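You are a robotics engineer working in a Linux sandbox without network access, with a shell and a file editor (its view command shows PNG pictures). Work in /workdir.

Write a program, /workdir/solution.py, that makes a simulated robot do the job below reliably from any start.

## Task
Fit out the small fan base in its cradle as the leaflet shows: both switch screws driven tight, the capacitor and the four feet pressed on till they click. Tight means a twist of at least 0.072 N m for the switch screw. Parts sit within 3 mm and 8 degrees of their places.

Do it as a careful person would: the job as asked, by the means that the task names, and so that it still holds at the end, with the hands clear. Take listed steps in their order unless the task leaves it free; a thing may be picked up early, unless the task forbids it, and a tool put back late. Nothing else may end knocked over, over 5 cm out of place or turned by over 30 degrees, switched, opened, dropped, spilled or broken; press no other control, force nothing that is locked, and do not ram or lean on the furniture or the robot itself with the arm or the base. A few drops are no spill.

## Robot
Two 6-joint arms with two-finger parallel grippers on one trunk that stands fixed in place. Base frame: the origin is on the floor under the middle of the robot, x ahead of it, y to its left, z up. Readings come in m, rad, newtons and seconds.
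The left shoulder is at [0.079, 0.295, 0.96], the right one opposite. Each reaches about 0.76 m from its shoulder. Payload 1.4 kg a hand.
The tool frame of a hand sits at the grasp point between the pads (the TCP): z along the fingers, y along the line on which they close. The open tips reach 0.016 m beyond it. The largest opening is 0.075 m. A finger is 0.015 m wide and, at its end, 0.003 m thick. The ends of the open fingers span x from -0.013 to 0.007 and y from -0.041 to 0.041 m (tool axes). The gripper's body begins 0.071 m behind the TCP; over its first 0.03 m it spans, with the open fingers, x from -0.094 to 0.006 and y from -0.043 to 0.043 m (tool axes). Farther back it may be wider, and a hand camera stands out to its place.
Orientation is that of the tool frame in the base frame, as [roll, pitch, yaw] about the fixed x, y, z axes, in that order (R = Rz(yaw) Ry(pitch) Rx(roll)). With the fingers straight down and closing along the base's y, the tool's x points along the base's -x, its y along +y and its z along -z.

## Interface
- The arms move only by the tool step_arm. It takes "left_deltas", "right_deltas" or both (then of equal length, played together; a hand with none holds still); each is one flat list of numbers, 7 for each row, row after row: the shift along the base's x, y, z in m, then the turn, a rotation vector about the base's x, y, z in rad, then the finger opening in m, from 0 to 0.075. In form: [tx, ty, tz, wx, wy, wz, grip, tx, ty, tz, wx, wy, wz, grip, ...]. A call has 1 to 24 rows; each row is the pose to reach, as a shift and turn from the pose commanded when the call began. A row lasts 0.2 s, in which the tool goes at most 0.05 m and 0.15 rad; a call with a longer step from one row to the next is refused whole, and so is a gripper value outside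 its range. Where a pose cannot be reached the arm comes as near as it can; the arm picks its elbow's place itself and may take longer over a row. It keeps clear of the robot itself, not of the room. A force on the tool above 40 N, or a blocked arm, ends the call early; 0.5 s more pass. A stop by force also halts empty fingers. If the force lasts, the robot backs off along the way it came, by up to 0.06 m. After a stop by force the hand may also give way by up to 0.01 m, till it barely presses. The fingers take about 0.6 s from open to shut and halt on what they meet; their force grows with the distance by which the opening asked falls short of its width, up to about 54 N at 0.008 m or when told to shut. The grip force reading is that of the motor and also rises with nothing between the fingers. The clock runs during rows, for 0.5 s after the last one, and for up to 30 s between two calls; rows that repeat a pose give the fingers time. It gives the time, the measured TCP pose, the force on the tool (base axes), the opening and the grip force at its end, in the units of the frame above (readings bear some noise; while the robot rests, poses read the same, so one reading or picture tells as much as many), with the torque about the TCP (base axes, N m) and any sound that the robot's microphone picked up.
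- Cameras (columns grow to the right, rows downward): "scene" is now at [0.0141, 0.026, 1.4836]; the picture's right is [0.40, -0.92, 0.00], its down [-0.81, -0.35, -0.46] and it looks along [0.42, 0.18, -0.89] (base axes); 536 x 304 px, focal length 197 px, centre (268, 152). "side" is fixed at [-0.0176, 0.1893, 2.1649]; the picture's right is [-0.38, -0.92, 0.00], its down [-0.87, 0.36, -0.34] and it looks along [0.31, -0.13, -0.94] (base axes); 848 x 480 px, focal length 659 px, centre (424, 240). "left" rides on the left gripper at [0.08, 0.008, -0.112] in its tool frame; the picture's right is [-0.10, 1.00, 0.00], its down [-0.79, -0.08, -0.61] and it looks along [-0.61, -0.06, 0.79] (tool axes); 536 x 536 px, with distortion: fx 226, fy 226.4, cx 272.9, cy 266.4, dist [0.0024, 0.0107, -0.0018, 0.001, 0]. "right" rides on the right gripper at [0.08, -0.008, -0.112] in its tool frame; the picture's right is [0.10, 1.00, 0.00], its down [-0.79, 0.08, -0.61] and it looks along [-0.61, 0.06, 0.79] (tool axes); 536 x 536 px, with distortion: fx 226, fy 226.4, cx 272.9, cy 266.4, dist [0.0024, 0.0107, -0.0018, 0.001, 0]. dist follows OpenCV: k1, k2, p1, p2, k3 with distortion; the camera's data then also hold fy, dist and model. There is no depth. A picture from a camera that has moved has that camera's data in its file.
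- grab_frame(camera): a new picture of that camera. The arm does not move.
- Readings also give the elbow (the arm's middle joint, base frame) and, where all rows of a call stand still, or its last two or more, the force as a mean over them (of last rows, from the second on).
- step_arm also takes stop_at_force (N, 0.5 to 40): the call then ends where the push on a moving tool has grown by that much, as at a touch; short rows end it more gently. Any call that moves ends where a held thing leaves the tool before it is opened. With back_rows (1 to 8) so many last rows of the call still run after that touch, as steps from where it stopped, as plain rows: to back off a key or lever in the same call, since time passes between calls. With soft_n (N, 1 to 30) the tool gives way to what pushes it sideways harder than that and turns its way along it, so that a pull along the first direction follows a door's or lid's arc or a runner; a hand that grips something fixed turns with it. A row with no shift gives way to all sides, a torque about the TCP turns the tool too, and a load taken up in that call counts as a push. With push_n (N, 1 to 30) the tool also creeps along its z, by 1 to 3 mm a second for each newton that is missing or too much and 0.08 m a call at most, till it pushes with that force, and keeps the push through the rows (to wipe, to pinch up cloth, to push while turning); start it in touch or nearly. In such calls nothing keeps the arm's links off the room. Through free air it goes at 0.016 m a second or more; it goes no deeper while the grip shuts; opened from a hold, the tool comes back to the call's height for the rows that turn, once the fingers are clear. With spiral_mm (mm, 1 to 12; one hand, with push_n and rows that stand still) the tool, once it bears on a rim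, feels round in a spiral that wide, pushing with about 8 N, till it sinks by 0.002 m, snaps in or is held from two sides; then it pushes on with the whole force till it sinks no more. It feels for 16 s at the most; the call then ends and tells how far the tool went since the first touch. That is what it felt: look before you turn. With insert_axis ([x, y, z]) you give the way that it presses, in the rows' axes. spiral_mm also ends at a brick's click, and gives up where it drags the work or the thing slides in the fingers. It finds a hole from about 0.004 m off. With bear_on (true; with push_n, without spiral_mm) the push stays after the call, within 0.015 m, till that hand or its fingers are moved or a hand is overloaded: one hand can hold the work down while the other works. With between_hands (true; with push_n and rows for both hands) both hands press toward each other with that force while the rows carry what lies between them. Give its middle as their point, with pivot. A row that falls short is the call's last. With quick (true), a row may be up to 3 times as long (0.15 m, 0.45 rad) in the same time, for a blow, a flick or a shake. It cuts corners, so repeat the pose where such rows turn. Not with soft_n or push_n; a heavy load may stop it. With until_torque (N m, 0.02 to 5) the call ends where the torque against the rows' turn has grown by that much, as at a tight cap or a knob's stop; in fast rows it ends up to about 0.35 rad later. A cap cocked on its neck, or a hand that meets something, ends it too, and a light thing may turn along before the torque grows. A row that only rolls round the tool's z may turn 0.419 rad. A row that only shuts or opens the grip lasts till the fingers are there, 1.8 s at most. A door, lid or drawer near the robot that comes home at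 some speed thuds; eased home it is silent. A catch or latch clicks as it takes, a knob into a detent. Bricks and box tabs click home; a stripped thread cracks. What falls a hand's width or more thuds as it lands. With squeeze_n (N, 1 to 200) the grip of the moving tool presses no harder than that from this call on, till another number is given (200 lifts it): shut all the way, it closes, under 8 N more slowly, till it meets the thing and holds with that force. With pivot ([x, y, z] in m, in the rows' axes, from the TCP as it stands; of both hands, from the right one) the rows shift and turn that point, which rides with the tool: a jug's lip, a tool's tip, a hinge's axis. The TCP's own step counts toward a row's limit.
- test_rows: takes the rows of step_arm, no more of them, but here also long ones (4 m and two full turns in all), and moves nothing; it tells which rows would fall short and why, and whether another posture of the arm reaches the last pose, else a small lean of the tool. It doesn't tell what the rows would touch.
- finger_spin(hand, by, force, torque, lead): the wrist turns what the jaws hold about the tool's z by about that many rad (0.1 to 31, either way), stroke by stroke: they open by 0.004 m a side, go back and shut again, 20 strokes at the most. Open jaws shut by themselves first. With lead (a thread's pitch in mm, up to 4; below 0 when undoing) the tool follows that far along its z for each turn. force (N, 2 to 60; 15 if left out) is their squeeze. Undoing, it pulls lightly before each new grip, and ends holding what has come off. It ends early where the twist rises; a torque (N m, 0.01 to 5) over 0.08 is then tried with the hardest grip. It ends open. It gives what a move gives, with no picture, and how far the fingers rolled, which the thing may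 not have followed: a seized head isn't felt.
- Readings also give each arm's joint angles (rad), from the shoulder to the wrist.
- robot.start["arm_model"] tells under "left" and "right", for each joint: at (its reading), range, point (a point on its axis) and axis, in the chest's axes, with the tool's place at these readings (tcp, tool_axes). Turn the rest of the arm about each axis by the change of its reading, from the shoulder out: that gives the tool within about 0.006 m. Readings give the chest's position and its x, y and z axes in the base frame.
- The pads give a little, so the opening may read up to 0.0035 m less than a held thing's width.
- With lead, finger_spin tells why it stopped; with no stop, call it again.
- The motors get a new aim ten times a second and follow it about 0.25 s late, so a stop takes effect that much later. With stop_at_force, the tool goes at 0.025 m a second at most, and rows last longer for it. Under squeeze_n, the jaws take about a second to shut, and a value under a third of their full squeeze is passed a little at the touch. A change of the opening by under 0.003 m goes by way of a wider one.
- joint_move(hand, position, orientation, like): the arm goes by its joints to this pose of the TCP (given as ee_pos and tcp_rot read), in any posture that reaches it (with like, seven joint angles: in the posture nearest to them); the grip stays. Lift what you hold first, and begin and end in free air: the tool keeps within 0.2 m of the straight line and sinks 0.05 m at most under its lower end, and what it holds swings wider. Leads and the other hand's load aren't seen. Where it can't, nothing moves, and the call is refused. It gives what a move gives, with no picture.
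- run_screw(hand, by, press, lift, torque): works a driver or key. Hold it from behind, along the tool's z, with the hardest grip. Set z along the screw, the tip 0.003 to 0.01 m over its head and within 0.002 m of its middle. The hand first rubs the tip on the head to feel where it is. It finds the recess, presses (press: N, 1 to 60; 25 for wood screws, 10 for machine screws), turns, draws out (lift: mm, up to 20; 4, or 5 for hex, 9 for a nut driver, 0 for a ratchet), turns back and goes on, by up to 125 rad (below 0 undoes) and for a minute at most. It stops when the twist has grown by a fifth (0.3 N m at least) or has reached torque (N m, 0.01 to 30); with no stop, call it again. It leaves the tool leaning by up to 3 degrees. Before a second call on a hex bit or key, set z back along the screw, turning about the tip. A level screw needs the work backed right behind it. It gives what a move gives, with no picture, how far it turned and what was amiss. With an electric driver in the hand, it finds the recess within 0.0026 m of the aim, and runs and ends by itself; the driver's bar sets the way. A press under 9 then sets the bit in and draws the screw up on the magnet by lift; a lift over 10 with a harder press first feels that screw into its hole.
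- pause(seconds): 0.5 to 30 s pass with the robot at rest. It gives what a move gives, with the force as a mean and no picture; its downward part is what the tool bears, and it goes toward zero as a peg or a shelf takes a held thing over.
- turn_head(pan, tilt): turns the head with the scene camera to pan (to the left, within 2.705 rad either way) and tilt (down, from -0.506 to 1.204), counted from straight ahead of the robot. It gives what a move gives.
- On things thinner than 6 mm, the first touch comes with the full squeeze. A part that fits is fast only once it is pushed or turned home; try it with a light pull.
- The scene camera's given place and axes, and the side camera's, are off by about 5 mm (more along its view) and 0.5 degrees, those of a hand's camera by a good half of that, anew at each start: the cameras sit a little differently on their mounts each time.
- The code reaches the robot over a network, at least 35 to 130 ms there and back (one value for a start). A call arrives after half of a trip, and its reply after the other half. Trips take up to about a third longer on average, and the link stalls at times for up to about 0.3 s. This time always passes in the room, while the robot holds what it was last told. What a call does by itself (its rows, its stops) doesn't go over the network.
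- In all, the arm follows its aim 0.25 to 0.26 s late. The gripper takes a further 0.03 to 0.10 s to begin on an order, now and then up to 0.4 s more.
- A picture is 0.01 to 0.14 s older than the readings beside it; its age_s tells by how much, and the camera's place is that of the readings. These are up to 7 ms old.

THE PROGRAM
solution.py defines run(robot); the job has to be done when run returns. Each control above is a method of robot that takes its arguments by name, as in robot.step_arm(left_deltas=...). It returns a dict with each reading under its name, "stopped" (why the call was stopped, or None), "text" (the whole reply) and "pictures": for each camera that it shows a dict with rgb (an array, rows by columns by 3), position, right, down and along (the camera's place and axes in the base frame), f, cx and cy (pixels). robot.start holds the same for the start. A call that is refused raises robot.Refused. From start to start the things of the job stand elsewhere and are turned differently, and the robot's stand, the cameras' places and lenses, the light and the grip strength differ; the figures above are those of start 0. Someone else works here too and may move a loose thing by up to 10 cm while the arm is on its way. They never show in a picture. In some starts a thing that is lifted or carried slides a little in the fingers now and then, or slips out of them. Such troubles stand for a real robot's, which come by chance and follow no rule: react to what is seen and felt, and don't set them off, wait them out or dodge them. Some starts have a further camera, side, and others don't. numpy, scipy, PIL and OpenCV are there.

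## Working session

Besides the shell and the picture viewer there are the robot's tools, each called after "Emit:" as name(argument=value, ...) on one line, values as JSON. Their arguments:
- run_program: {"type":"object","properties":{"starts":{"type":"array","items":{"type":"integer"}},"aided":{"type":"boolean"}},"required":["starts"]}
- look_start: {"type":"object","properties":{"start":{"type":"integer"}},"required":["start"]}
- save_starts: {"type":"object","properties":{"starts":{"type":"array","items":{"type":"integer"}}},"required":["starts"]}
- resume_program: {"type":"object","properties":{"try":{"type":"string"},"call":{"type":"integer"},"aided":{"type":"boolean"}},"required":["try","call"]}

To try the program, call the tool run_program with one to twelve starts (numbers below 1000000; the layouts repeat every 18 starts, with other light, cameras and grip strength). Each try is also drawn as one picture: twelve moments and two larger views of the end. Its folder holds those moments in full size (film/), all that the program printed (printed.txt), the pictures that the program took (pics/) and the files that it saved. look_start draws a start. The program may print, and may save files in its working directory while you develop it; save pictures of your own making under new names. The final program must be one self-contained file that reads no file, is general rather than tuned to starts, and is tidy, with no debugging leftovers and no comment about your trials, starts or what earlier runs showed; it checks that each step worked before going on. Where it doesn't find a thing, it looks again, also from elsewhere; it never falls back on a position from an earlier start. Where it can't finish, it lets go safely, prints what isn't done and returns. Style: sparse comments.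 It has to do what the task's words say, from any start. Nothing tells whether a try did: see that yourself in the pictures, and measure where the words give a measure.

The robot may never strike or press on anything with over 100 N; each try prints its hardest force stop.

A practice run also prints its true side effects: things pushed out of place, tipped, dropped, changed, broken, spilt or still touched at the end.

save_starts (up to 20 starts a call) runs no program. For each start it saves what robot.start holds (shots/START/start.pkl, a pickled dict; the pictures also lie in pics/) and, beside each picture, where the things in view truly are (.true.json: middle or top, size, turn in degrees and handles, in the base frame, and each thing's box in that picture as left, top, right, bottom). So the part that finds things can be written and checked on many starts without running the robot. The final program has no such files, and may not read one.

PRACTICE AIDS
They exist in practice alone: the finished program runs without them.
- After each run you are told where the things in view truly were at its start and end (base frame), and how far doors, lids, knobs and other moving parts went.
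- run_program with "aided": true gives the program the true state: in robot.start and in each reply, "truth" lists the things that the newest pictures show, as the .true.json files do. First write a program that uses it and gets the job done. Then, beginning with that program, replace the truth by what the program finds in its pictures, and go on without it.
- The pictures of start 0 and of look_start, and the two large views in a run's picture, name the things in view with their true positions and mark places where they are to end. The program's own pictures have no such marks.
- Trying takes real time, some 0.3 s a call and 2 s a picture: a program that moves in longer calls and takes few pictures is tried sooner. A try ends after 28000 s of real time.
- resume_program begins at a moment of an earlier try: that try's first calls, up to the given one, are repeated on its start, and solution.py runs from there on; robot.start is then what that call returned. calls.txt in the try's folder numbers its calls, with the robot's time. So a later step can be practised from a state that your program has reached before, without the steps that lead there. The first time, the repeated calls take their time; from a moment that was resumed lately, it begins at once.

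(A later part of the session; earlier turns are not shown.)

Emit:
run_program(starts=[72,73,74,75,76,77,79,81,82,84,86,88], aided=true)

```text
start 72: the program ran to its end; ended at 734 s after 579 calls; force stops 0; side effects: fb driver block tipped; fb driver block was pushed out of place; picture: runs/030_start72/film.png
truly, at the start (base frame, m): red piano key middle [0.424, 0.286, 0.753], turned 80.0 degrees; white piano key middle [0.444, 0.329, 0.753], turned -173.0 degrees; yellow piano key middle [0.444, -0.006, 0.753], turned 131.0 degrees; blue piano key middle [0.397, 0.219, 0.753], turned 142.0 degrees; piano switch middle [0.426, 0.114, 0.751], turned -81.0 degrees; ballast weight middle [0.42, -0.194, 0.749], turned -70.0 degrees; terminal block middle [0.381, -0.061, 0.747], turned 44.0 degrees; cord grommet middle [0.408, 0.442, 0.748], turned 180.0 degrees; vented base plate middle [0.572, 0.422, 0.758], turned -69.0 degrees; switch screw middle [0.695, 0.029, 0.748], turned -19.0 degrees; run capacitor middle [0.36, 0.036, 0.753], turned -83.0 degrees; push-in foot middle [0.652, -0.081, 0.752], turned 26.0 degrees; push-in foot middle [0.405, -0.14, 0.752], turned 92.0 degrees; push-in foot middle [0.445, -0.14, 0.752], turned 106.0 degrees; push-in foot middle [0.45, -0.088, 0.752], turned 71.0 degrees; rocker switch middle [0.42, -0.468, 0.755], turned -95.0 degrees
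truly, at the end (base frame, m): red piano key middle [0.424, 0.286, 0.753], turned 80.0 degrees; white piano key middle [0.444, 0.329, 0.753], turned -173.0 degrees; yellow piano key middle [0.444, -0.006, 0.753], turned 131.0 degrees; blue piano key middle [0.397, 0.219, 0.753], turned 142.0 degrees; piano switch middle [0.531, 0.141, 0.804], turned 90.0 degrees; ballast weight middle [0.42, -0.194, 0.749], turned -70.0 degrees; terminal block middle [0.381, -0.061, 0.747], turned 44.0 degrees; cord grommet middle [0.408, 0.442, 0.748], turned 180.0 degrees; vented base plate middle [0.566, 0.14, 0.823], turned -90.0 degrees; run capacitor middle [0.36, 0.036, 0.753], turned -83.0 degrees; push-in foot middle [0.624, -0.056, 0.752], turned 66.0 degrees; push-in foot middle [0.405, -0.14, 0.752], turned 92.0 degrees; push-in foot middle [0.621, 0.221, 0.82], turned 150.0 degrees; push-in foot middle [0.45, -0.088, 0.752], turned 71.0 degrees; motor rotor middle [0.44, 0.67, 0.805], turned -90.0 degrees; brass thumb nut middle [0.405, 0.575, 0.745], turned -95.0 degrees
calls 579 pics 254 t 733.8 cpu 97 MB 188

start 73: the program ran to its end; ended at 494 s after 470 calls; force stops 0; side effects: none; picture: runs/030_start73/film.png
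truly, at the start (base frame, m): red piano key middle [0.413, 0.35, 0.753], turned 64.0 degrees; white piano key middle [0.422, 0.197, 0.753], turned 118.0 degrees; yellow piano key middle [0.571, 0.272, 0.753], turned -116.0 degrees; blue piano key middle [0.363, 0.134, 0.753], turned -63.0 degrees; piano switch middle [0.394, 0.075, 0.751], turned -174.0 degrees; ballast weight middle [0.379, -0.046, 0.749], turned -136.0 degrees; terminal block middle [0.522, -0.189, 0.747], turned 178.0 degrees; cord grommet middle [0.661, 0.269, 0.748], turned 14.0 degrees; vented base plate middle [0.546, 0.43, 0.757], turned 102.0 degrees; switch screw middle [0.432, -0.037, 0.748], turned -21.0 degrees; switch screw middle [0.357, -0.161, 0.748], turned -177.0 degrees; run capacitor middle [0.651, -0.05, 0.753], turned -106.0 degrees; push-in foot middle [0.376, 0.289, 0.752], turned 122.0 degrees; push-in foot middle [0.425, -0.131, 0.752], turned 118.0 degrees; push-in foot middle [0.433, -0.201, 0.752], turned 71.0 degrees; push-in foot middle [0.453, 0.018, 0.752], turned -120.0 degrees
truly, at the end (base frame, m): red piano key middle [0.413, 0.35, 0.753], turned 64.0 degrees; white piano key middle [0.422, 0.197, 0.753], turned 118.0 degrees; yellow piano key middle [0.571, 0.272, 0.753], turned -116.0 degrees; blue piano key middle [0.363, 0.134, 0.753], turned -63.0 degrees; piano switch middle [0.394, 0.075, 0.751], turned -174.0 degrees; ballast weight middle [0.379, -0.046, 0.749], turned -136.0 degrees; terminal block middle [0.522, -0.189, 0.747], turned 178.0 degrees; cord grommet middle [0.638, 0.139, 0.809], turned -91.0 degrees; vented base plate middle [0.565, 0.14, 0.823], turned -90.0 degrees; switch screw middle [0.432, -0.037, 0.748], turned -21.0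 degrees; run capacitor middle [0.651, -0.05, 0.753], turned -106.0 degrees; push-in foot middle [0.51, 0.221, 0.82], turned 89.0 degrees; push-in foot middle [0.622, 0.22, 0.82], turned 147.0 degrees; push-in foot middle [0.62, 0.058, 0.82], turned 98.0 degrees; push-in foot middle [0.508, 0.059, 0.82], turned -121.0 degrees; motor rotor middle [0.44, 0.67, 0.805], turned -90.0 degrees
calls 470 pics 207 t 494.4 cpu 47 MB 191

start 74: the program ran to its end; ended at 853 s after 675 calls; force stops 0; side effects: none; picture: runs/030_start74/film.png
truly, at the start (base frame, m): red piano key middle [0.333, 0.214, 0.753], turned 179.0 degrees; white piano key middle [0.138, 0.537, 0.753], turned -44.0 degrees; yellow piano key middle [0.176, 0.432, 0.753], turned 179.0 degrees; blue piano key middle [0.303, 0.35, 0.753], turned 175.0 degrees; piano switch middle [0.402, 0.262, 0.751], turned -45.0 degrees; ballast weight middle [0.609, 0.367, 0.749], turned -165.0 degrees; terminal block middle [0.559, 0.103, 0.747], turned 112.0 degrees; cord grommet middle [0.309, 0.486, 0.748], turned 149.0 degrees; vented base plate middle [0.248, 0.639, 0.757], turned 67.0 degrees; switch screw middle [0.421, 0.134, 0.748], turned 177.0 degrees; switch screw middle [0.503, 0.24, 0.748], turned -69.0 degrees; run capacitor middle [0.506, 0.179, 0.753], turned -127.0 degrees; push-in foot middle [0.534, 0.509, 0.752], turned -157.0 degrees; push-in foot middle [0.481, 0.568, 0.752], turned -120.0 degrees; push-in foot middle [0.655, 0.331, 0.752], turned -86.0 degrees; push-in foot middle [0.488, 0.098, 0.752], turned 150.0 degrees
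truly, at the end (base frame, m): red piano key middle [0.333, 0.214, 0.753], turned 179.0 degrees; white piano key middle [0.138, 0.537, 0.753], turned -44.0 degrees; piano switch middle [0.417, 0.404, 0.804], turned -45.0 degrees; ballast weight middle [0.609, 0.367, 0.749], turned -165.0 degrees; terminal block middle [0.559, 0.103, 0.747], turned 112.0 degrees; vented base plate middle [0.248, 0.639, 0.757], turned 67.0 degrees; run capacitor middle [0.506, 0.179, 0.753], turned -127.0 degrees; push-in foot middle [0.534, 0.509, 0.752], turned -157.0 degrees; push-in foot middle [0.481, 0.568, 0.752], turned -120.0 degrees; push-in foot middle [0.655, 0.331, 0.752], turned -86.0 degrees; push-in foot middle [0.488, 0.098, 0.752], turned 150.0 degrees; plate rest middle [0.29, 0.594, 0.746], turned -45.0 degrees; small fan base middle [0.441, 0.428, 0.787], turned -45.0 degrees; brass thumb nut middle [0.099, 0.7, 0.745], turned -44.0 degrees; brass thumb nut middle [0.06, 0.661, 0.745], turned -49.0 degrees; brass thumb nut middle [0.138, 0.739, 0.745], turned -45.0 degrees
calls 675 pics 281 t 852.5 cpu 38 MB 188

start 75: the program ran to its end; ended at 386 s after 214 calls; force stops 0; side effects: none; picture: runs/030_start75/film.png
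truly, at the start (base frame, m): red piano key middle [0.298, 0.251, 0.753], turned 95.0 degrees; white piano key middle [0.307, 0.197, 0.753], turned -82.0 degrees; yellow piano key middle [0.325, -0.027, 0.753], turned -177.0 degrees; blue piano key middle [0.32, 0.145, 0.753], turned 89.0 degrees; piano switch middle [0.392, 0.007, 0.751], turned -81.0 degrees; ballast weight middle [0.599, -0.039, 0.749], turned -23.0 degrees; terminal block middle [0.38, -0.175, 0.747], turned 23.0 degrees; cord grommet middle [0.317, 0.407, 0.748], turned -38.0 degrees; vented base plate middle [0.493, 0.448, 0.755], turned 123.0 degrees; switch screw middle [0.324, -0.189, 0.748], turned 158.0 degrees; run capacitor middle [0.333, -0.115, 0.753], turned -46.0 degrees; push-in foot middle [0.618, 0.076, 0.752], turned 57.0 degrees; push-in foot middle [0.607, -0.105, 0.752], turned -174.0 degrees; push-in foot middle [0.318, 0.039, 0.752], turned -156.0 degrees; push-in foot middle [0.468, -0.194, 0.752], turned 149.0 degrees; small fan base middle [0.515, 0.14, 0.787], turned -90.0 degrees
truly, at the end (base frame, m): red piano key middle [0.298, 0.251, 0.753], turned 95.0 degrees; white piano key middle [0.307, 0.197, 0.753], turned -82.0 degrees; yellow piano key middle [0.325, -0.027, 0.753], turned -177.0 degrees; blue piano key middle [0.32, 0.145, 0.753], turned 89.0 degrees; piano switch middle [0.392, 0.007, 0.751], turned -81.0 degrees; ballast weight middle [0.599, -0.039, 0.749], turned -23.0 degrees; terminal block middle [0.38, -0.175, 0.747], turned 23.0 degrees; cord grommet middle [0.317, 0.407, 0.748], turned -38.0 degrees; vented base plate middle [0.514, 0.14, 0.823], turned 90.0 degrees; run capacitor middle [0.333, -0.115, 0.753], turned -46.0 degrees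; push-in foot middle [0.629, 0.089, 0.75], turned 141.0 degrees; push-in foot middle [0.624, -0.105, 0.75], turned -89.0 degrees; push-in foot middle [0.318, 0.039, 0.752], turned -156.0 degrees; push-in foot middle [0.468, -0.194, 0.752], turned 149.0 degrees; motor rotor middle [0.39, 0.67, 0.805], turned -90.0 degrees; rocker switch middle [0.37, -0.468, 0.755], turned -95.0 degrees
calls 214 pics 86 t 385.5 cpu 67 MB 198

start 76: the program ran to its end; ended at 568 s after 345 calls; force stops 0; side effects: none; picture: runs/030_start76/film.png
truly, at the start (base frame, m): red piano key middle [0.646, 0.252, 0.753], turned 4.0 degrees; white piano key middle [0.42, 0.396, 0.753], turned -124.0 degrees; yellow piano key middle [0.631, 0.076, 0.753], turned 22.0 degrees; blue piano key middle [0.296, 0.191, 0.753], turned -41.0 degrees; piano switch middle [0.392, 0.127, 0.751], turned 84.0 degrees; ballast weight middle [0.561, -0.06, 0.749], turned -170.0 degrees; terminal block middle [0.361, -0.157, 0.747], turned -112.0 degrees; cord grommet middle [0.315, 0.372, 0.748], turned -44.0 degrees; vented base plate middle [0.553, 0.364, 0.758], turned 1.0 degrees; switch screw middle [0.388, -0.224, 0.748], turned -117.0 degrees; switch screw middle [0.313, -0.138, 0.748], turned 140.0 degrees; run capacitor middle [0.389, -0.071, 0.753], turned -11.0 degrees; push-in foot middle [0.385, -0.016, 0.752], turned -21.0 degrees; push-in foot middle [0.305, 0.071, 0.752], turned 106.0 degrees; push-in foot middle [0.595, 0.007, 0.752], turned -16.0 degrees; push-in foot middle [0.635, 0.016, 0.752], turned 102.0 degrees
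truly, at the end (base frame, m): red piano key middle [0.48, 0.173, 0.78], turned -90.0 degrees; white piano key middle [0.48, 0.152, 0.78], turned -90.0 degrees; yellow piano key middle [0.48, 0.13, 0.78], turned -89.0 degrees; blue piano key middle [0.48, 0.108, 0.78], turned 90.0 degrees; piano switch middle [0.48, 0.14, 0.804], turned -90.0 degrees; ballast weight middle [0.561, -0.06, 0.749], turned -170.0 degrees; terminal block middle [0.361, -0.157, 0.747], turned -112.0 degrees; cord grommet middle [0.315, 0.372, 0.748], turned -44.0 degrees; vented base plate middle [0.553, 0.364, 0.758], turned 1.0 degrees; run capacitor middle [0.389, -0.071, 0.753], turned -11.0 degrees; push-in foot middle [0.385, -0.016, 0.752], turned -21.0 degrees; push-in foot middle [0.305, 0.071, 0.752], turned 106.0 degrees; push-in foot middle [0.595, 0.007, 0.752], turned -16.0 degrees; push-in foot middle [0.651, 0.017, 0.75], turned 93.0 degrees; yellow cross screwdriver middle [0.597, -0.142, 0.811], turned -90.0 degrees; small fan base middle [0.514, 0.141, 0.787], turned -90.0 degrees
calls 345 pics 141 t 568.1 cpu 152 MB 195

start 77: the program ran to its end; ended at 979 s after 766 calls; force stops 0; side effects: none; picture: runs/030_start77/film.png
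truly, at the start (base frame, m): red piano key middle [0.506, 0.254, 0.753], turned 124.0 degrees; white piano key middle [0.49, 0.091, 0.753], turned 10.0 degrees; yellow piano key middle [0.49, 0.342, 0.753], turned 132.0 degrees; blue piano key middle [0.413, 0.096, 0.753], turned 68.0 degrees; piano switch middle [0.456, -0.043, 0.751], turned -93.0 degrees; ballast weight middle [0.672, -0.138, 0.749], turned 15.0 degrees; terminal block middle [0.739, -0.114, 0.747], turned 70.0 degrees; cord grommet middle [0.575, 0.178, 0.748], turned -82.0 degrees; vented base plate middle [0.631, 0.324, 0.757], turned -104.0 degrees; switch screw middle [0.503, -0.053, 0.748], turned -37.0 degrees; switch screw middle [0.409, -0.004, 0.748], turned 78.0 degrees; run capacitor middle [0.469, -0.198, 0.753], turned -96.0 degrees; push-in foot middle [0.423, -0.166, 0.752], turned 76.0 degrees; push-in foot middle [0.489, -0.317, 0.752], turned 5.0 degrees; push-in foot middle [0.434, -0.296, 0.752], turned -3.0 degrees; push-in foot middle [0.525, -0.264, 0.752], turned -104.0 degrees
truly, at the end (base frame, m): red piano key middle [0.506, 0.254, 0.753], turned 124.0 degrees; white piano key middle [0.489, 0.092, 0.753], turned 9.0 degrees; yellow piano key middle [0.49, 0.342, 0.753], turned 132.0 degrees; blue piano key middle [0.415, 0.101, 0.753], turned 68.0 degrees; piano switch middle [0.581, 0.04, 0.804], turned -91.0 degrees; ballast weight middle [0.672, -0.138, 0.749], turned 15.0 degrees; terminal block middle [0.768, -0.067, 0.747], turned 93.0 degrees; cord grommet middle [0.575, 0.178, 0.748], turned -82.0 degrees; vented base plate middle [0.615, 0.04, 0.823], turned -91.0 degrees; run capacitor middle [0.469, -0.198, 0.753], turned -96.0 degrees; push-in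 foot middle [0.672, 0.121, 0.82], turned 106.0 degrees; push-in foot middle [0.671, -0.041, 0.82], turned 5.0 degrees; push-in foot middle [0.434, -0.296, 0.752], turned -3.0 degrees; push-in foot middle [0.525, -0.264, 0.752], turned -104.0 degrees; black bearing cap middle [0.405, 0.58, 0.745], turned -93.0 degrees; motor rotor middle [0.49, 0.57, 0.805], turned -90.0 degrees
calls 766 pics 327 t 978.6 cpu 118 MB 201

start 79: the program ran to its end; ended at 550 s after 382 calls; force stops 0; side effects: none; picture: runs/030_start79/film.png
truly, at the start (base frame, m): red piano key middle [0.48, 0.19, 0.753], turned 59.0 degrees; white piano key middle [0.496, 0.32, 0.753], turned 17.0 degrees; yellow piano key middle [0.405, 0.006, 0.753], turned -47.0 degrees; blue piano key middle [0.406, 0.376, 0.753], turned -66.0 degrees; piano switch middle [0.457, 0.027, 0.751], turned -84.0 degrees; ballast weight middle [0.692, -0.054, 0.749], turned -2.0 degrees; terminal block middle [0.511, -0.066, 0.747], turned 55.0 degrees; cord grommet middle [0.433, 0.176, 0.748], turned -18.0 degrees; vented base plate middle [0.633, 0.397, 0.758], turned -104.0 degrees; switch screw middle [0.38, 0.117, 0.748], turned -125.0 degrees; switch screw middle [0.397, -0.04, 0.748], turned -150.0 degrees; run capacitor middle [0.472, -0.219, 0.753], turned 81.0 degrees; push-in foot middle [0.456, -0.082, 0.752], turned -31.0 degrees; push-in foot middle [0.739, -0.009, 0.752], turned 105.0 degrees; push-in foot middle [0.684, -0.013, 0.748], turned 56.0 degrees; push-in foot middle [0.683, -0.175, 0.75], turned 119.0 degrees
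truly, at the end (base frame, m): red piano key middle [0.48, 0.19, 0.753], turned 59.0 degrees; white piano key middle [0.496, 0.32, 0.753], turned 17.0 degrees; yellow piano key middle [0.405, 0.006, 0.753], turned -47.0 degrees; piano switch middle [0.58, 0.141, 0.804], turned 90.0 degrees; ballast weight middle [0.738, -0.056, 0.749], turned -5.0 degrees; terminal block middle [0.511, -0.066, 0.747], turned 55.0 degrees; cord grommet middle [0.433, 0.176, 0.748], turned -18.0 degrees; vented base plate middle [0.615, 0.141, 0.823], turned -90.0 degrees; run capacitor middle [0.472, -0.219, 0.753], turned 81.0 degrees; push-in foot middle [0.456, -0.082, 0.752], turned -31.0 degrees; push-in foot middle [0.762, 0.023, 0.752], turned -180.0 degrees; push-in foot middle [0.684, -0.013, 0.748], turned 56.0 degrees; push-in foot middle [0.683, -0.175, 0.75], turned 119.0 degrees; black bearing cap middle [0.405, 0.68, 0.745], turned -93.0 degrees; brass thumb nut middle [0.455, 0.575, 0.745], turned -95.0 degrees; motor rotor middle [0.49, 0.67, 0.805], turned -90.0 degrees
calls 382 pics 169 t 550.2 cpu 49 MB 193

start 81: the program ran to its end; ended at 578 s after 456 calls; force stops 0; side effects: none; picture: runs/030_start81/film.png
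truly, at the start (base frame, m): red piano key middle [0.372, 0.319, 0.753], turned 9.0 degrees; white piano key middle [0.242, 0.302, 0.753], turned -16.0 degrees; yellow piano key middle [0.326, 0.398, 0.753], turned 47.0 degrees; blue piano key middle [0.21, 0.444, 0.753], turned 174.0 degrees; piano switch middle [0.28, 0.371, 0.751], turned -52.0 degrees; ballast weight middle [0.555, 0.428, 0.749], turned -49.0 degrees; terminal block middle [0.512, 0.459, 0.747], turned 48.0 degrees; cord grommet middle [0.137, 0.526, 0.748], turned 132.0 degrees; vented base plate middle [0.174, 0.73, 0.756], turned 16.0 degrees; switch screw middle [0.395, 0.263, 0.748], turned 43.0 degrees; run capacitor middle [0.412, 0.174, 0.753], turned -153.0 degrees; push-in foot middle [0.337, 0.237, 0.752], turned -106.0 degrees; push-in foot middle [0.507, 0.112, 0.752], turned 114.0 degrees; push-in foot middle [0.569, 0.482, 0.752], turned -174.0 degrees; push-in foot middle [0.606, 0.313, 0.752], turned 177.0 degrees; plate rest middle [0.219, 0.665, 0.746], turned -45.0 degrees
truly, at the end (base frame, m): red piano key middle [0.372, 0.319, 0.753], turned 9.0 degrees; white piano key middle [0.242, 0.302, 0.753], turned -16.0 degrees; yellow piano key middle [0.354, 0.467, 0.78], turned 135.0 degrees; blue piano key middle [0.21, 0.444, 0.753], turned 174.0 degrees; piano switch middle [0.346, 0.474, 0.804], turned -45.0 degrees; ballast weight middle [0.555, 0.428, 0.749], turned -49.0 degrees; terminal block middle [0.512, 0.459, 0.747], turned 48.0 degrees; cord grommet middle [0.137, 0.526, 0.748], turned 132.0 degrees; vented base plate middle [0.174, 0.73, 0.756], turned 16.0 degrees; run capacitor middle [0.412, 0.174, 0.753], turned -153.0 degrees; push-in foot middle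 [0.337, 0.237, 0.752], turned -106.0 degrees; push-in foot middle [0.507, 0.112, 0.752], turned 114.0 degrees; push-in foot middle [0.569, 0.482, 0.752], turned -174.0 degrees; push-in foot middle [0.606, 0.313, 0.752], turned 177.0 degrees; small fan base middle [0.37, 0.499, 0.787], turned -45.0 degrees; plate rest middle [0.219, 0.665, 0.746], turned -45.0 degrees
calls 456 pics 193 t 577.9 cpu 82 MB 190

start 82: the program ran to its end; ended at 598 s after 528 calls; force stops 0; side effects: none; picture: runs/030_start82/film.png
truly, at the start (base frame, m): red piano key middle [0.513, 0.042, 0.753], turned 90.0 degrees; white piano key middle [0.514, 0.319, 0.753], turned -73.0 degrees; yellow piano key middle [0.436, -0.188, 0.753], turned 144.0 degrees; blue piano key middle [0.418, 0.291, 0.753], turned 11.0 degrees; piano switch middle [0.465, 0.025, 0.751], turned -94.0 degrees; ballast weight middle [0.68, -0.083, 0.749], turned 120.0 degrees; terminal block middle [0.497, -0.079, 0.747], turned -141.0 degrees; cord grommet middle [0.459, 0.241, 0.748], turned 0.0 degrees; vented base plate middle [0.656, 0.363, 0.758], turned -76.0 degrees; switch screw middle [0.389, -0.209, 0.748], turned -66.0 degrees; switch screw middle [0.49, -0.131, 0.748], turned 28.0 degrees; run capacitor middle [0.406, 0.024, 0.753], turned 88.0 degrees; push-in foot middle [0.554, -0.04, 0.752], turned 137.0 degrees; push-in foot middle [0.489, -0.181, 0.752], turned 176.0 degrees; push-in foot middle [0.418, -0.088, 0.752], turned -146.0 degrees; push-in foot middle [0.571, -0.242, 0.752], turned 107.0 degrees
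truly, at the end (base frame, m): red piano key middle [0.513, 0.042, 0.753], turned 90.0 degrees; white piano key middle [0.514, 0.319, 0.753], turned -73.0 degrees; yellow piano key middle [0.431, -0.187, 0.753], turned 144.0 degrees; blue piano key middle [0.418, 0.291, 0.753], turned 11.0 degrees; piano switch middle [0.58, 0.091, 0.804], turned -90.0 degrees; ballast weight middle [0.68, -0.083, 0.749], turned 120.0 degrees; terminal block middle [0.497, -0.079, 0.747], turned -141.0 degrees; cord grommet middle [0.459, 0.241, 0.748], turned 0.0 degrees; vented base plate middle [0.614, 0.091, 0.823], turned -90.0 degrees; run capacitor middle [0.406, 0.024, 0.753], turned 88.0 degrees; push-in foot middle [0.67, 0.01, 0.82], turned 108.0 degrees; push-in foot middle [0.67, 0.172, 0.82], turned -141.0 degrees; push-in foot middle [0.558, 0.171, 0.82], turned 124.0 degrees; push-in foot middle [0.571, -0.242, 0.752], turned 107.0 degrees; black bearing cap middle [0.405, 0.63, 0.745], turned -93.0 degrees; motor rotor middle [0.49, 0.62, 0.805], turned -90.0 degrees
calls 528 pics 226 t 598.4 cpu 68 MB 197

start 84: the program ran to its end; ended at 742 s after 548 calls; force stops 0; side effects: none; picture: runs/030_start84/film.png
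truly, at the start (base frame, m): red piano key middle [0.341, 0.121, 0.753], turned -25.0 degrees; white piano key middle [0.374, 0.232, 0.753], turned 110.0 degrees; yellow piano key middle [0.344, -0.152, 0.753], turned -21.0 degrees; blue piano key middle [0.624, 0.162, 0.753], turned -13.0 degrees; piano switch middle [0.386, 0.021, 0.751], turned -91.0 degrees; ballast weight middle [0.303, -0.007, 0.749], turned -41.0 degrees; terminal block middle [0.402, -0.236, 0.747], turned 46.0 degrees; cord grommet middle [0.415, 0.29, 0.748], turned -42.0 degrees; vented base plate middle [0.534, 0.401, 0.755], turned -87.0 degrees; switch screw middle [0.279, -0.055, 0.748], turned 32.0 degrees; switch screw middle [0.583, -0.062, 0.748], turned 84.0 degrees; run capacitor middle [0.34, -0.255, 0.753], turned 47.0 degrees; push-in foot middle [0.411, -0.086, 0.752], turned -68.0 degrees; push-in foot middle [0.572, -0.264, 0.752], turned -98.0 degrees; push-in foot middle [0.489, -0.24, 0.752], turned 87.0 degrees; push-in foot middle [0.377, 0.172, 0.752], turned -165.0 degrees
truly, at the end (base frame, m): red piano key middle [0.481, 0.124, 0.78], turned 90.0 degrees; white piano key middle [0.481, 0.101, 0.78], turned 90.0 degrees; yellow piano key middle [0.481, 0.079, 0.78], turned -90.0 degrees; blue piano key middle [0.644, 0.116, 0.75], turned -25.0 degrees; piano switch middle [0.48, 0.09, 0.804], turned 90.0 degrees; ballast weight middle [0.533, 0.145, 0.788], turned 90.0 degrees; terminal block middle [0.521, 0.099, 0.786], turned 89.0 degrees; cord grommet middle [0.589, 0.09, 0.809], turned -91.0 degrees; vented base plate middle [0.533, 0.404, 0.755], turned -88.0 degrees; switch screw middle [0.583, -0.062, 0.748], turned 84.0 degrees; run capacitor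 middle [0.533, 0.043, 0.792], turned 89.0 degrees; push-in foot middle [0.411, -0.086, 0.752], turned -68.0 degrees; push-in foot middle [0.572, -0.264, 0.752], turned -98.0 degrees; push-in foot middle [0.489, -0.24, 0.752], turned 87.0 degrees; push-in foot middle [0.377, 0.172, 0.752], turned -165.0 degrees; motor rotor middle [0.39, 0.62, 0.805], turned -90.0 degrees
calls 548 pics 233 t 741.7 cpu 89 MB 196

start 86: the program ran to its end; ended at 794 s after 649 calls; force stops 0; side effects: none; picture: runs/030_start86/film.png
truly, at the start (base frame, m): red piano key middle [0.579, 0.264, 0.753], turned -154.0 degrees; white piano key middle [0.355, 0.165, 0.753], turned -29.0 degrees; yellow piano key middle [0.324, 0.299, 0.753], turned -48.0 degrees; blue piano key middle [0.308, 0.142, 0.753], turned 40.0 degrees; piano switch middle [0.337, 0.039, 0.751], turned -71.0 degrees; ballast weight middle [0.546, -0.032, 0.749], turned 27.0 degrees; terminal block middle [0.337, -0.217, 0.747], turned -63.0 degrees; cord grommet middle [0.264, 0.268, 0.748], turned 54.0 degrees; vented base plate middle [0.496, 0.376, 0.758], turned 0.0 degrees; switch screw middle [0.239, 0.006, 0.748], turned -137.0 degrees; switch screw middle [0.276, 0.049, 0.748], turned -97.0 degrees; run capacitor middle [0.311, -0.13, 0.753], turned 42.0 degrees; push-in foot middle [0.568, 0.202, 0.752], turned -160.0 degrees; push-in foot middle [0.537, -0.086, 0.752], turned 88.0 degrees; push-in foot middle [0.251, 0.163, 0.752], turned -59.0 degrees; push-in foot middle [0.411, 0.004, 0.752], turned 154.0 degrees
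truly, at the end (base frame, m): red piano key middle [0.579, 0.264, 0.753], turned -154.0 degrees; white piano key middle [0.355, 0.165, 0.753], turned -29.0 degrees; yellow piano key middle [0.324, 0.299, 0.753], turned -48.0 degrees; blue piano key middle [0.308, 0.142, 0.753], turned 40.0 degrees; piano switch middle [0.431, 0.14, 0.804], turned -90.0 degrees; ballast weight middle [0.546, -0.032, 0.749], turned 27.0 degrees; terminal block middle [0.337, -0.217, 0.747], turned -63.0 degrees; cord grommet middle [0.264, 0.268, 0.748], turned 54.0 degrees; vented base plate middle [0.496, 0.376, 0.758], turned 0.0 degrees; switch screw middle [0.289, 0.097, 0.743], turned -54.0 degrees; run capacitor middle [0.311, -0.13, 0.753], turned 42.0 degrees; push-in foot middle [0.568, 0.202, 0.752], turned -160.0 degrees; push-in foot middle [0.537, -0.086, 0.752], turned 88.0 degrees; push-in foot middle [0.251, 0.163, 0.752], turned -59.0 degrees; push-in foot middle [0.411, 0.004, 0.752], turned 154.0 degrees; motor rotor middle [0.34, 0.67, 0.805], turned -90.0 degrees
calls 649 pics 267 t 794.2 cpu 41 MB 200

start 88: the program ran to its end; ended at 620 s after 449 calls; force stops 0; side effects: none; picture: runs/030_start88/film.png
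truly, at the start (base frame, m): red piano key middle [0.623, -0.05, 0.753], turned 161.0 degrees; white piano key middle [0.395, 0.244, 0.753], turned 128.0 degrees; yellow piano key middle [0.408, -0.12, 0.753], turned -40.0 degrees; blue piano key middle [0.329, 0.243, 0.753], turned 7.0 degrees; piano switch middle [0.368, -0.017, 0.751], turned 98.0 degrees; ballast weight middle [0.593, -0.16, 0.749], turned 0.0 degrees; terminal block middle [0.399, -0.217, 0.747], turned 90.0 degrees; cord grommet middle [0.444, 0.185, 0.748], turned 42.0 degrees; vented base plate middle [0.533, 0.35, 0.755], turned 82.0 degrees; switch screw middle [0.297, 0.08, 0.748], turned -16.0 degrees; run capacitor middle [0.299, 0.004, 0.753], turned -117.0 degrees; push-in foot middle [0.313, -0.08, 0.752], turned -96.0 degrees; push-in foot middle [0.401, -0.295, 0.752], turned 150.0 degrees; push-in foot middle [0.338, -0.334, 0.752], turned -114.0 degrees; push-in foot middle [0.569, -0.097, 0.752], turned 73.0 degrees; small fan base middle [0.515, 0.04, 0.787], turned -90.0 degrees
truly, at the end (base frame, m): red piano key middle [0.618, -0.046, 0.753], turned 168.0 degrees; white piano key middle [0.395, 0.244, 0.753], turned 128.0 degrees; yellow piano key middle [0.408, -0.12, 0.753], turned -40.0 degrees; blue piano key middle [0.329, 0.243, 0.753], turned 7.0 degrees; piano switch middle [0.48, 0.041, 0.804], turned 90.0 degrees; ballast weight middle [0.593, -0.16, 0.749], turned 0.0 degrees; terminal block middle [0.399, -0.217, 0.747], turned 90.0 degrees; cord grommet middle [0.444, 0.185, 0.748], turned 42.0 degrees; vented base plate middle [0.533, 0.35, 0.755], turned 82.0 degrees; run capacitor middle [0.299, 0.004, 0.753], turned -117.0 degrees; push-in foot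 middle [0.313, -0.08, 0.752], turned -96.0 degrees; push-in foot middle [0.401, -0.295, 0.752], turned 150.0 degrees; push-in foot middle [0.338, -0.334, 0.752], turned -114.0 degrees; push-in foot middle [0.569, -0.097, 0.752], turned 73.0 degrees; motor rotor middle [0.39, 0.57, 0.805], turned -90.0 degrees; black bearing cap middle [0.305, 0.58, 0.745], turned -93.0 degrees
calls 449 pics 187 t 619.5 cpu 52 MB 197
```

```bash
cd /workdir; cat tmp/sm.sh; for s in 72 75 79; do echo "=== $s"; grep -E "search|PATCH|move|take|EXC|STEP|check|near|home|pushed|!!|gauge|set down|not arr|badly|longer|confirm" runs/030_start$s/log.txt | cut -c1-170; done
```

```text
#!/bin/bash
for d in runs/$1_start*; do echo "== ${d#*start} (L$(( ${d#*start} % 18 )))"; grep -E "PATCH|move |IN |EXC|Error|STEP|DROPPED|BLOCK|badly|longer|not arr|SLID|TIGHT|!!.*(orce|lock|thud|crack)|no base" $d/log.txt | sed -E 's/ None 0.0 ?//; s/ real .*//; s/attempt //; s/cost //' | awk '{printf "%s %s", $1, ""; $1="";$2=""; printf "%s; ", substr($0,3,70)} END {print ""}'; done
=== 72
43 79s search [('capacitor', 0, 8.1), ('grommet', 0, 7.6), ('screw', 0, 6.0), ('red key', 0, 5.9), ('blue key', 0, 5.8), ('screw', 0, 4.4), ('driver', 0, 1.3)] missing []
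43 79s search [('capacitor', 0, 8.1), ('grommet', 0, 7.6), ('screw', 0, 6.0), ('red key', 0, 5.9), ('blue key', 0, 5.8), ('screw', 0, 4.4), ('driver', 0, 1.3)] missing []
45 90s search [('capacitor', 0, 8.1), ('grommet', 0, 7.6), ('screw', 0, 6.0), ('red key', 0, 5.9), ('blue key', 0, 5.8), ('screw', 0, 4.4), ('driver', 0, 1.8)] missing []
45 90s move switch left cost 0.3 tilt 12 None 0.0 
48 102s confirm switch share 0.93 presence 0.98 base 0.86 [0.1 0.  1.1]
73 120s take switch left q2 1.25 slack 24 room 6 off 1.6 n 10 [-1.2 -2.  -0.2  5.9 -8.2  4.6] gap 27.0 of 27.3 share 0.88 base 0.91
75 122s gauge share 0.94 n 166 base 0.87 [ 0.   0.   0.1 -8.8  3.1  5.3]
102 148s check switch share 0.94 n 210 base 0.93 [ -0.   -0.2   0.4 -14.3  -0.9  -0.8] TRUE [0, -1, 0] tilt 0
102 148s STEP 4 real 102 s
102 148s move screw right cost 2.8 tilt 56 None 0.0 rough
106 164s confirm screw share 0.24 presence 0.13 base 0.00 [-1.1 -0.8 -0.4]
106 164s search [] missing ['screw']
110 178s search [('screw', 0, 5.7)] missing []
110 178s move screw right cost 4.6 tilt 57 None 0.0 rough
115 197s confirm screw share 0.03 presence 0.00 base 0.00 [-0.88 -0.81 -0.74]
115 197s search [] missing ['screw']
120 213s search [] missing ['screw']
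122 216s search [('screw', 0, 2.0)] missing []
124 218s search [('screw', 0, 7.2)] missing []
124 218s move screw right cost 5.9 tilt 55 None 0.0 rough
128 237s confirm screw share 0.19 presence 0.00 base 0.00 [-1.9 -1.7 -0.7]
128 237s search [] missing ['screw']
133 252s search [('screw', 0, 5.0)] missing []
135 254s search [('screw', 2, 2.0)] missing []
135 254s move screw right cost 10.3 tilt 56 None 0.0 rough
140 273s confirm screw share 0.48 presence 0.56 base 0.00 [ 0.76 -0.09  0.62]
171 295s take screw right q2 0.55 slack 6 room 0 off 0.8 n 12 [  0.4   0.2  -0.5 -12.7  11.9   0.7] gap 0.0 of 11.6 share 0.27 base 0.00
173 297s move screw right cost 11.6 tilt 56 None 0.0 rough
175 303s confirm screw share 0.17 presence 0.55 base 0.00 [1.2 2.8 0.6]
175 303s search [] missing ['screw']
180 318s search [('screw', 1, 0.2)] missing []
184 330s search [] missing ['screw']
186 333s search [('screw', 1, 0.8)] missing []
186 333s move screw right cost 10.9 tilt 52 None 0.0 rough
190 351s confirm screw share 0.62 presence 0.79 base 0.00 [-2.1 -1.  -0.7]
219 371s take screw right q2 0.70 slack 6 room -2 off 13.6 n 12 [ -6.9  10.3  -2.1 -38.  -22.7  -2.1] gap 14.9 of 9.2 share 0.45 base 0.00
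221 373s move screw right cost 13.3 tilt 53 None 0.0 rough
223 380s confirm screw share 0.75 presence 0.67 base 0.00 [ 0.75 -0.82  0.1 ]
255 402s take screw right q2 0.70 slack 6 room -0 off 5.1 n 13 [-3.4  3.1 -0.8 -6.8 25.1  3.7] gap 14.9 of 9.1 share 0.48 base 0.00
257 406s move screw right cost 11.7 tilt 53 None 0.0 rough
259 413s confirm screw share 0.62 presence 0.52 base 0.77 [-2.5  0.2 -0.4]
303 445s take screw right q2 0.73 slack 6 room -2 off 53.6 n 18 [  -6.5   46.4  -11.8 -134.6  -30.9  -51.6] gap 14.6 of 9.2 share 0.52 base 0.80
305 450s move screw right cost 14.0 tilt 72 None 0.0 rough
307 456s confirm screw share 0.52 presence 0.89 base 0.77 [3.6 0.9 0.3]
382 510s take screw right q2 1.16 slack 6 room -12 off 62.9 n 31 [ -15.    53.8   -9.2 -122.   102.9   95.7] gap 14.9 of 9.2 share 0.00 base 0.00
384 514s move screw right cost 13.1 tilt 44 None 0.0 rough
386 521s confirm screw share 0.61 presence 0.65 base 0.11 [-0.85  0.34 -0.18]
410 540s take screw right q2 0.63 slack 6 room -3 off 6.6 n 9 [ -0.3   5.6  -2.  -17.6  21.5   1.1] gap 14.9 of 9.6 share 0.00 base 0.75
412 543s move screw right cost 15.0 tilt 50 None 0.0 rough
414 550s confirm screw share 0.55 presence 0.40 base 0.00 [-2.4  3.3 -0.3]
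414 550s search [] missing ['screw']
419 564s search [('screw', 1, 0.2)] missing []
421 566s search [] missing ['screw']
423 569s search [('screw', 1, 3.6)] missing []
423 569s move screw right cost 13.4 tilt 45 None 0.0 rough
429 588s confirm screw share 0.57 presence 0.92 base 0.83 [ 0.2 -2.2 -0.1]
445 601s take screw right q2 0.68 slack 6 room -3 off 8.1 n 4 [-0.1  6.9 -2.1 -7.8 17.3 -0.5] gap 17.0 of 11.0 share 0.00 base 0.70
447 605s EXC the screw does not go in
447 605s STEP 5 real 716 s
447 605s EXC m(costs[i][k] for k, i in enumerate(p)) + 0.01 * costs[p[0]][0])
447 605s STEP 6 real 1 s
447 605s move plate left cost 1.8 tilt 17 None 0.0 
451 616s confirm plate share 0.72 presence 1.00 base 0.00 [-2.7  2.9 -0.6]
461 625s take plate left q2 0.96 slack 24 room 12 off 1.0 n 3 [ 0.8 -0.1  0.7 -2.   7.8  8.4] gap 47.1 of 48.0 share 0.66 base 0.00
463 626s gauge share 0.71 n 241 base 0.00 [ 0.1  0.   0.   1.3 -0.2 -8.6]
522 675s check plate share 0.65 n 274 base 0.85 [ 0.   0.2  0.8 -0.2  3.  -0.2] TRUE [2, -2, 0] tilt 0
522 675s STEP 11 real 114 s
522 675s move foot left cost 2.0 tilt 30 None 0.0 
524 682s confirm foot share 0.90 presence 1.00 base 0.00 [ 4.6 -1.  -0.9]
530 687s take foot left q2 0.98 slack 24 room 12 off 0.5 n 1 [-0.4  0.1  0.5  5.  -9.2 -3.4] gap 18.3 of 20.0 share 0.86 base 0.00
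532 689s gauge share 0.90 n 72 base 0.00 [-0.5 -0.1 -0.1  5.2  2.1 -3. ]
567 721s push home foot left cost 0.9 tilt 30
576 728s   !! step_arm heard: snap
577 728s  pushed [ 1.   1.1 -0.8] 1
578 730s STEP 12 real 90 s
=== 75
43 80s search [('grommet', 0, 7.9), ('red key', 0, 7.8), ('screw', 0, 3.1), ('driver', 0, 2.3)] missing ['foot']
43 80s search [('grommet', 0, 7.9), ('red key', 0, 7.8), ('screw', 0, 3.1), ('driver', 0, 2.3)] missing ['foot']
45 91s search [('grommet', 0, 7.9), ('red key', 0, 7.8), ('screw', 0, 3.1), ('driver', 0, 3.0)] missing ['foot']
49 106s search [('red key', 0, 8.7), ('grommet', 0, 8.1), ('screw', 0, 3.1), ('driver', 0, 3.0)] missing ['foot']
54 123s search [('grommet', 0, 8.1), ('screw', 0, 3.1), ('driver', 0, 3.0)] missing ['foot']
58 138s search [('screw', 0, 3.1), ('driver', 0, 3.0)] missing ['foot']
63 154s search [('screw', 0, 3.1), ('driver', 0, 3.0)] missing ['foot']
65 156s search [('foot', 0, 6.8), ('driver', 0, 4.5), ('screw', 0, 3.1)] missing []
65 156s move foot right cost 6.0 tilt 64 None 0.0 rough
70 176s search [] missing ['foot']
75 198s search [('foot', 2, 0.7)] missing []
77 200s search [] missing ['foot']
79 202s search [] missing ['foot']
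81 205s search [('foot', 0, 6.7)] missing []
81 205s move foot right cost 10.1 tilt 59 None 0.0 rough
86 221s confirm foot share 0.89 presence 0.99 base 0.00 [ 1.3  2.3 -1.3]
138 256s take foot right q2 0.61 slack 6 room -48 off 11.4 n 21 [-6.9 -8.5 -6.1 23.2 -1.3 -7.9] gap 25.6 of 20.1 share 0.13 base 0.00
140 260s move foot right cost 8.6 tilt 65 None 0.0 rough
142 268s search [] missing ['foot']
147 290s search [('foot', 2, 7.2)] missing []
149 292s search [('foot', 2, 13.6)] missing []
149 292s move foot right cost 11.1 tilt 66 None 0.0 rough
154 311s confirm foot share 0.87 presence 0.89 base 0.00 [ 0.4 -1.8 -0.8]
154 311s grip no longer fits
154 311s STEP B real 190 s
154 311s move plate left cost 0.3 tilt 15 None 0.0 
158 323s confirm plate share 0.79 presence 1.00 base 0.00 [-0.5  2.2 -0.9]
164 329s take plate left q2 1.26 slack 24 room 12 off 0.4 n 1 [-0.  -0.3 -0.2 -4.4 -8.1  4.8] gap 13.0 of 14.0 share 0.78 base 0.00
166 330s gauge share 0.88 n 184 base 0.00 [-0.  -0.1 -0.   0.8  0.7 -4.5]
213 368s check plate share 0.77 n 224 base 1.00 [0.3 0.3 1.6 4.5 4.7 0.8] TRUE [-12, 7, 0] tilt 0
213 368s STEP 11 real 97 s
213 368s EXC the foot is out of reach
213 368s STEP 12 real 6 s
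213 368s EXC m(costs[i][k] for k, i in enumerate(p)) + 0.01 * costs[p[0]][0])
213 368s STEP 13 real 4 s
213 368s EXC m(costs[i][k] for k, i in enumerate(p)) + 0.01 * costs[p[0]][0])
213 368s STEP 14 real 3 s
213 368s EXC m(costs[i][k] for k, i in enumerate(p)) + 0.01 * costs[p[0]][0])
213 368s STEP 15 real 2 s
=== 79
43 83s search [('blue key', 0, 6.0), ('foot', 2, 5.5), ('foot', 1, 5.2), ('screw', 0, 5.1), ('capacitor', 0, 4.4), ('driver', 0, 1.9)] missing []
46 101s search [('screw', 0, 7.0), ('foot', 2, 6.9), ('foot', 1, 6.2), ('blue key', 0, 6.0), ('capacitor', 0, 4.4), ('driver', 0, 2.1)] missing []
51 120s search [('foot', 2, 7.4), ('screw', 0, 7.0), ('foot', 1, 6.5), ('blue key', 0, 6.0), ('capacitor', 0, 4.4), ('driver', 0, 2.1)] missing []
56 133s search [('foot', 2, 8.5), ('screw', 0, 8.4), ('foot', 0, 8.3), ('blue key', 0, 6.0), ('capacitor', 0, 4.4), ('driver', 0, 2.1)] missing []
61 150s search [('screw', 0, 8.7), ('foot', 2, 8.5), ('foot', 0, 8.3), ('capacitor', 0, 6.6), ('blue key', 0, 6.0), ('driver', 0, 2.1)] missing []
65 166s search [('foot', 2, 10.3), ('screw', 0, 8.7), ('foot', 0, 8.3), ('capacitor', 0, 6.6), ('blue key', 0, 6.0), ('driver', 0, 2.5)] missing []
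65 166s PATCH foot [  69. -153.    8.] 56.0 58 had [(array([-162.8, -224.9,   12.1]), 0), (array([ 123. , -149.3,   11.9]), 0), (array([  67.6, -317.4,    9.8]), 2), (arr
65 166s move switch left cost 2.2 tilt 0 None 0.0005 
68 179s confirm switch share 0.98 presence 0.99 base 0.97 [ 0.34 -0.43 -0.45]
77 187s take switch left q2 0.97 slack 24 room 6 off 1.0 n 2 [ 0.   0.3  1.3 -2.3  1.3 -3.4] gap 27.1 of 27.3 share 0.95 base 0.00
79 188s gauge share 0.93 n 190 base 0.00 [ 0.   0.3  0.2 -3.1 -1.1 -0.4]
106 216s check switch share 0.94 n 251 base 0.95 [ 0.2  0.2  1.3 18.  -2.5 -3.7] TRUE [7, 0, 0] tilt 0
106 216s STEP 4 real 81 s
106 216s move foot right cost 3.5 tilt 60 None 0.0 rough
110 231s confirm foot share 0.78 presence 1.00 base 0.00 [ 0.4 -1.2 -3.1]
136 249s take foot right q2 0.46 slack 12 room 6 off 0.6 n 10 [-0.   0.4  0.1 12.2 18.6  0.5] gap 0.0 of 22.2 share 0.84 base 0.00
138 252s move foot right cost 5.9 tilt 60 None 0.0 rough
140 255s confirm foot share 0.57 presence 0.57 base 0.00 [1.4 3.1 0.1]
140 255s grip no longer fits
140 255s move foot right cost 5.2 tilt 59 None 0.0 rough
144 264s confirm foot share 0.19 presence 0.02 base 0.00 [4.1 1.9 0.5]
144 264s search [] missing ['foot']
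146 266s search [] missing ['foot']
150 278s search [] missing ['foot']
152 281s search [] missing ['foot']
155 292s search [] missing ['foot']
158 303s search [] missing ['foot']
162 314s search [] missing ['foot']
165 323s search [] missing ['foot']
168 332s search [] missing ['foot']
170 335s search [] missing ['foot']
172 337s search [] missing ['foot']
174 340s search [] missing ['foot']
178 352s search [] missing ['foot']
180 354s search [] missing ['foot']
184 367s search [] missing ['foot']
187 377s search [] missing ['foot']
187 377s EXC the foot is not to be found
187 377s STEP B real 163 s
187 377s move plate left cost 2.2 tilt 29 None 0.0 
190 385s confirm plate share 0.67 presence 0.99 base 0.49 [-1.1  2.  -4.5]
200 394s take plate left q2 1.05 slack 24 room 12 off 0.6 n 3 [ 0.6  0.1  0.3 -9.4  9.3  1. ] gap 46.9 of 48.0 share 0.76 base 0.00
202 396s gauge share 0.83 n 265 base 0.55 [ 0.1  0.5 -0.  10.3  0.9 -2.2]
313 489s gauge share 0.71 n 266 base 0.57 [-0.6 -1.   1.  -8.4 18.5 -2.6]
381 543s check plate share 0.73 n 245 base 0.92 [-0.7 -0.2  0.7  3.3  3.9  0.1] TRUE [8, 0, 0] tilt 0
381 543s STEP 11 real 341 s
381 543s EXC   File "solution.py", line 2843, in steps
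381 543s STEP 12 real 1 s
381 543s EXC   File "solution.py", line 2843, in steps
381 543s STEP 13 real 1 s
381 543s EXC   File "solution.py", line 2843, in steps
381 543s STEP 14 real 1 s
381 543s EXC   File "solution.py", line 2843, in steps
381 543s STEP 15 real 1 s
```

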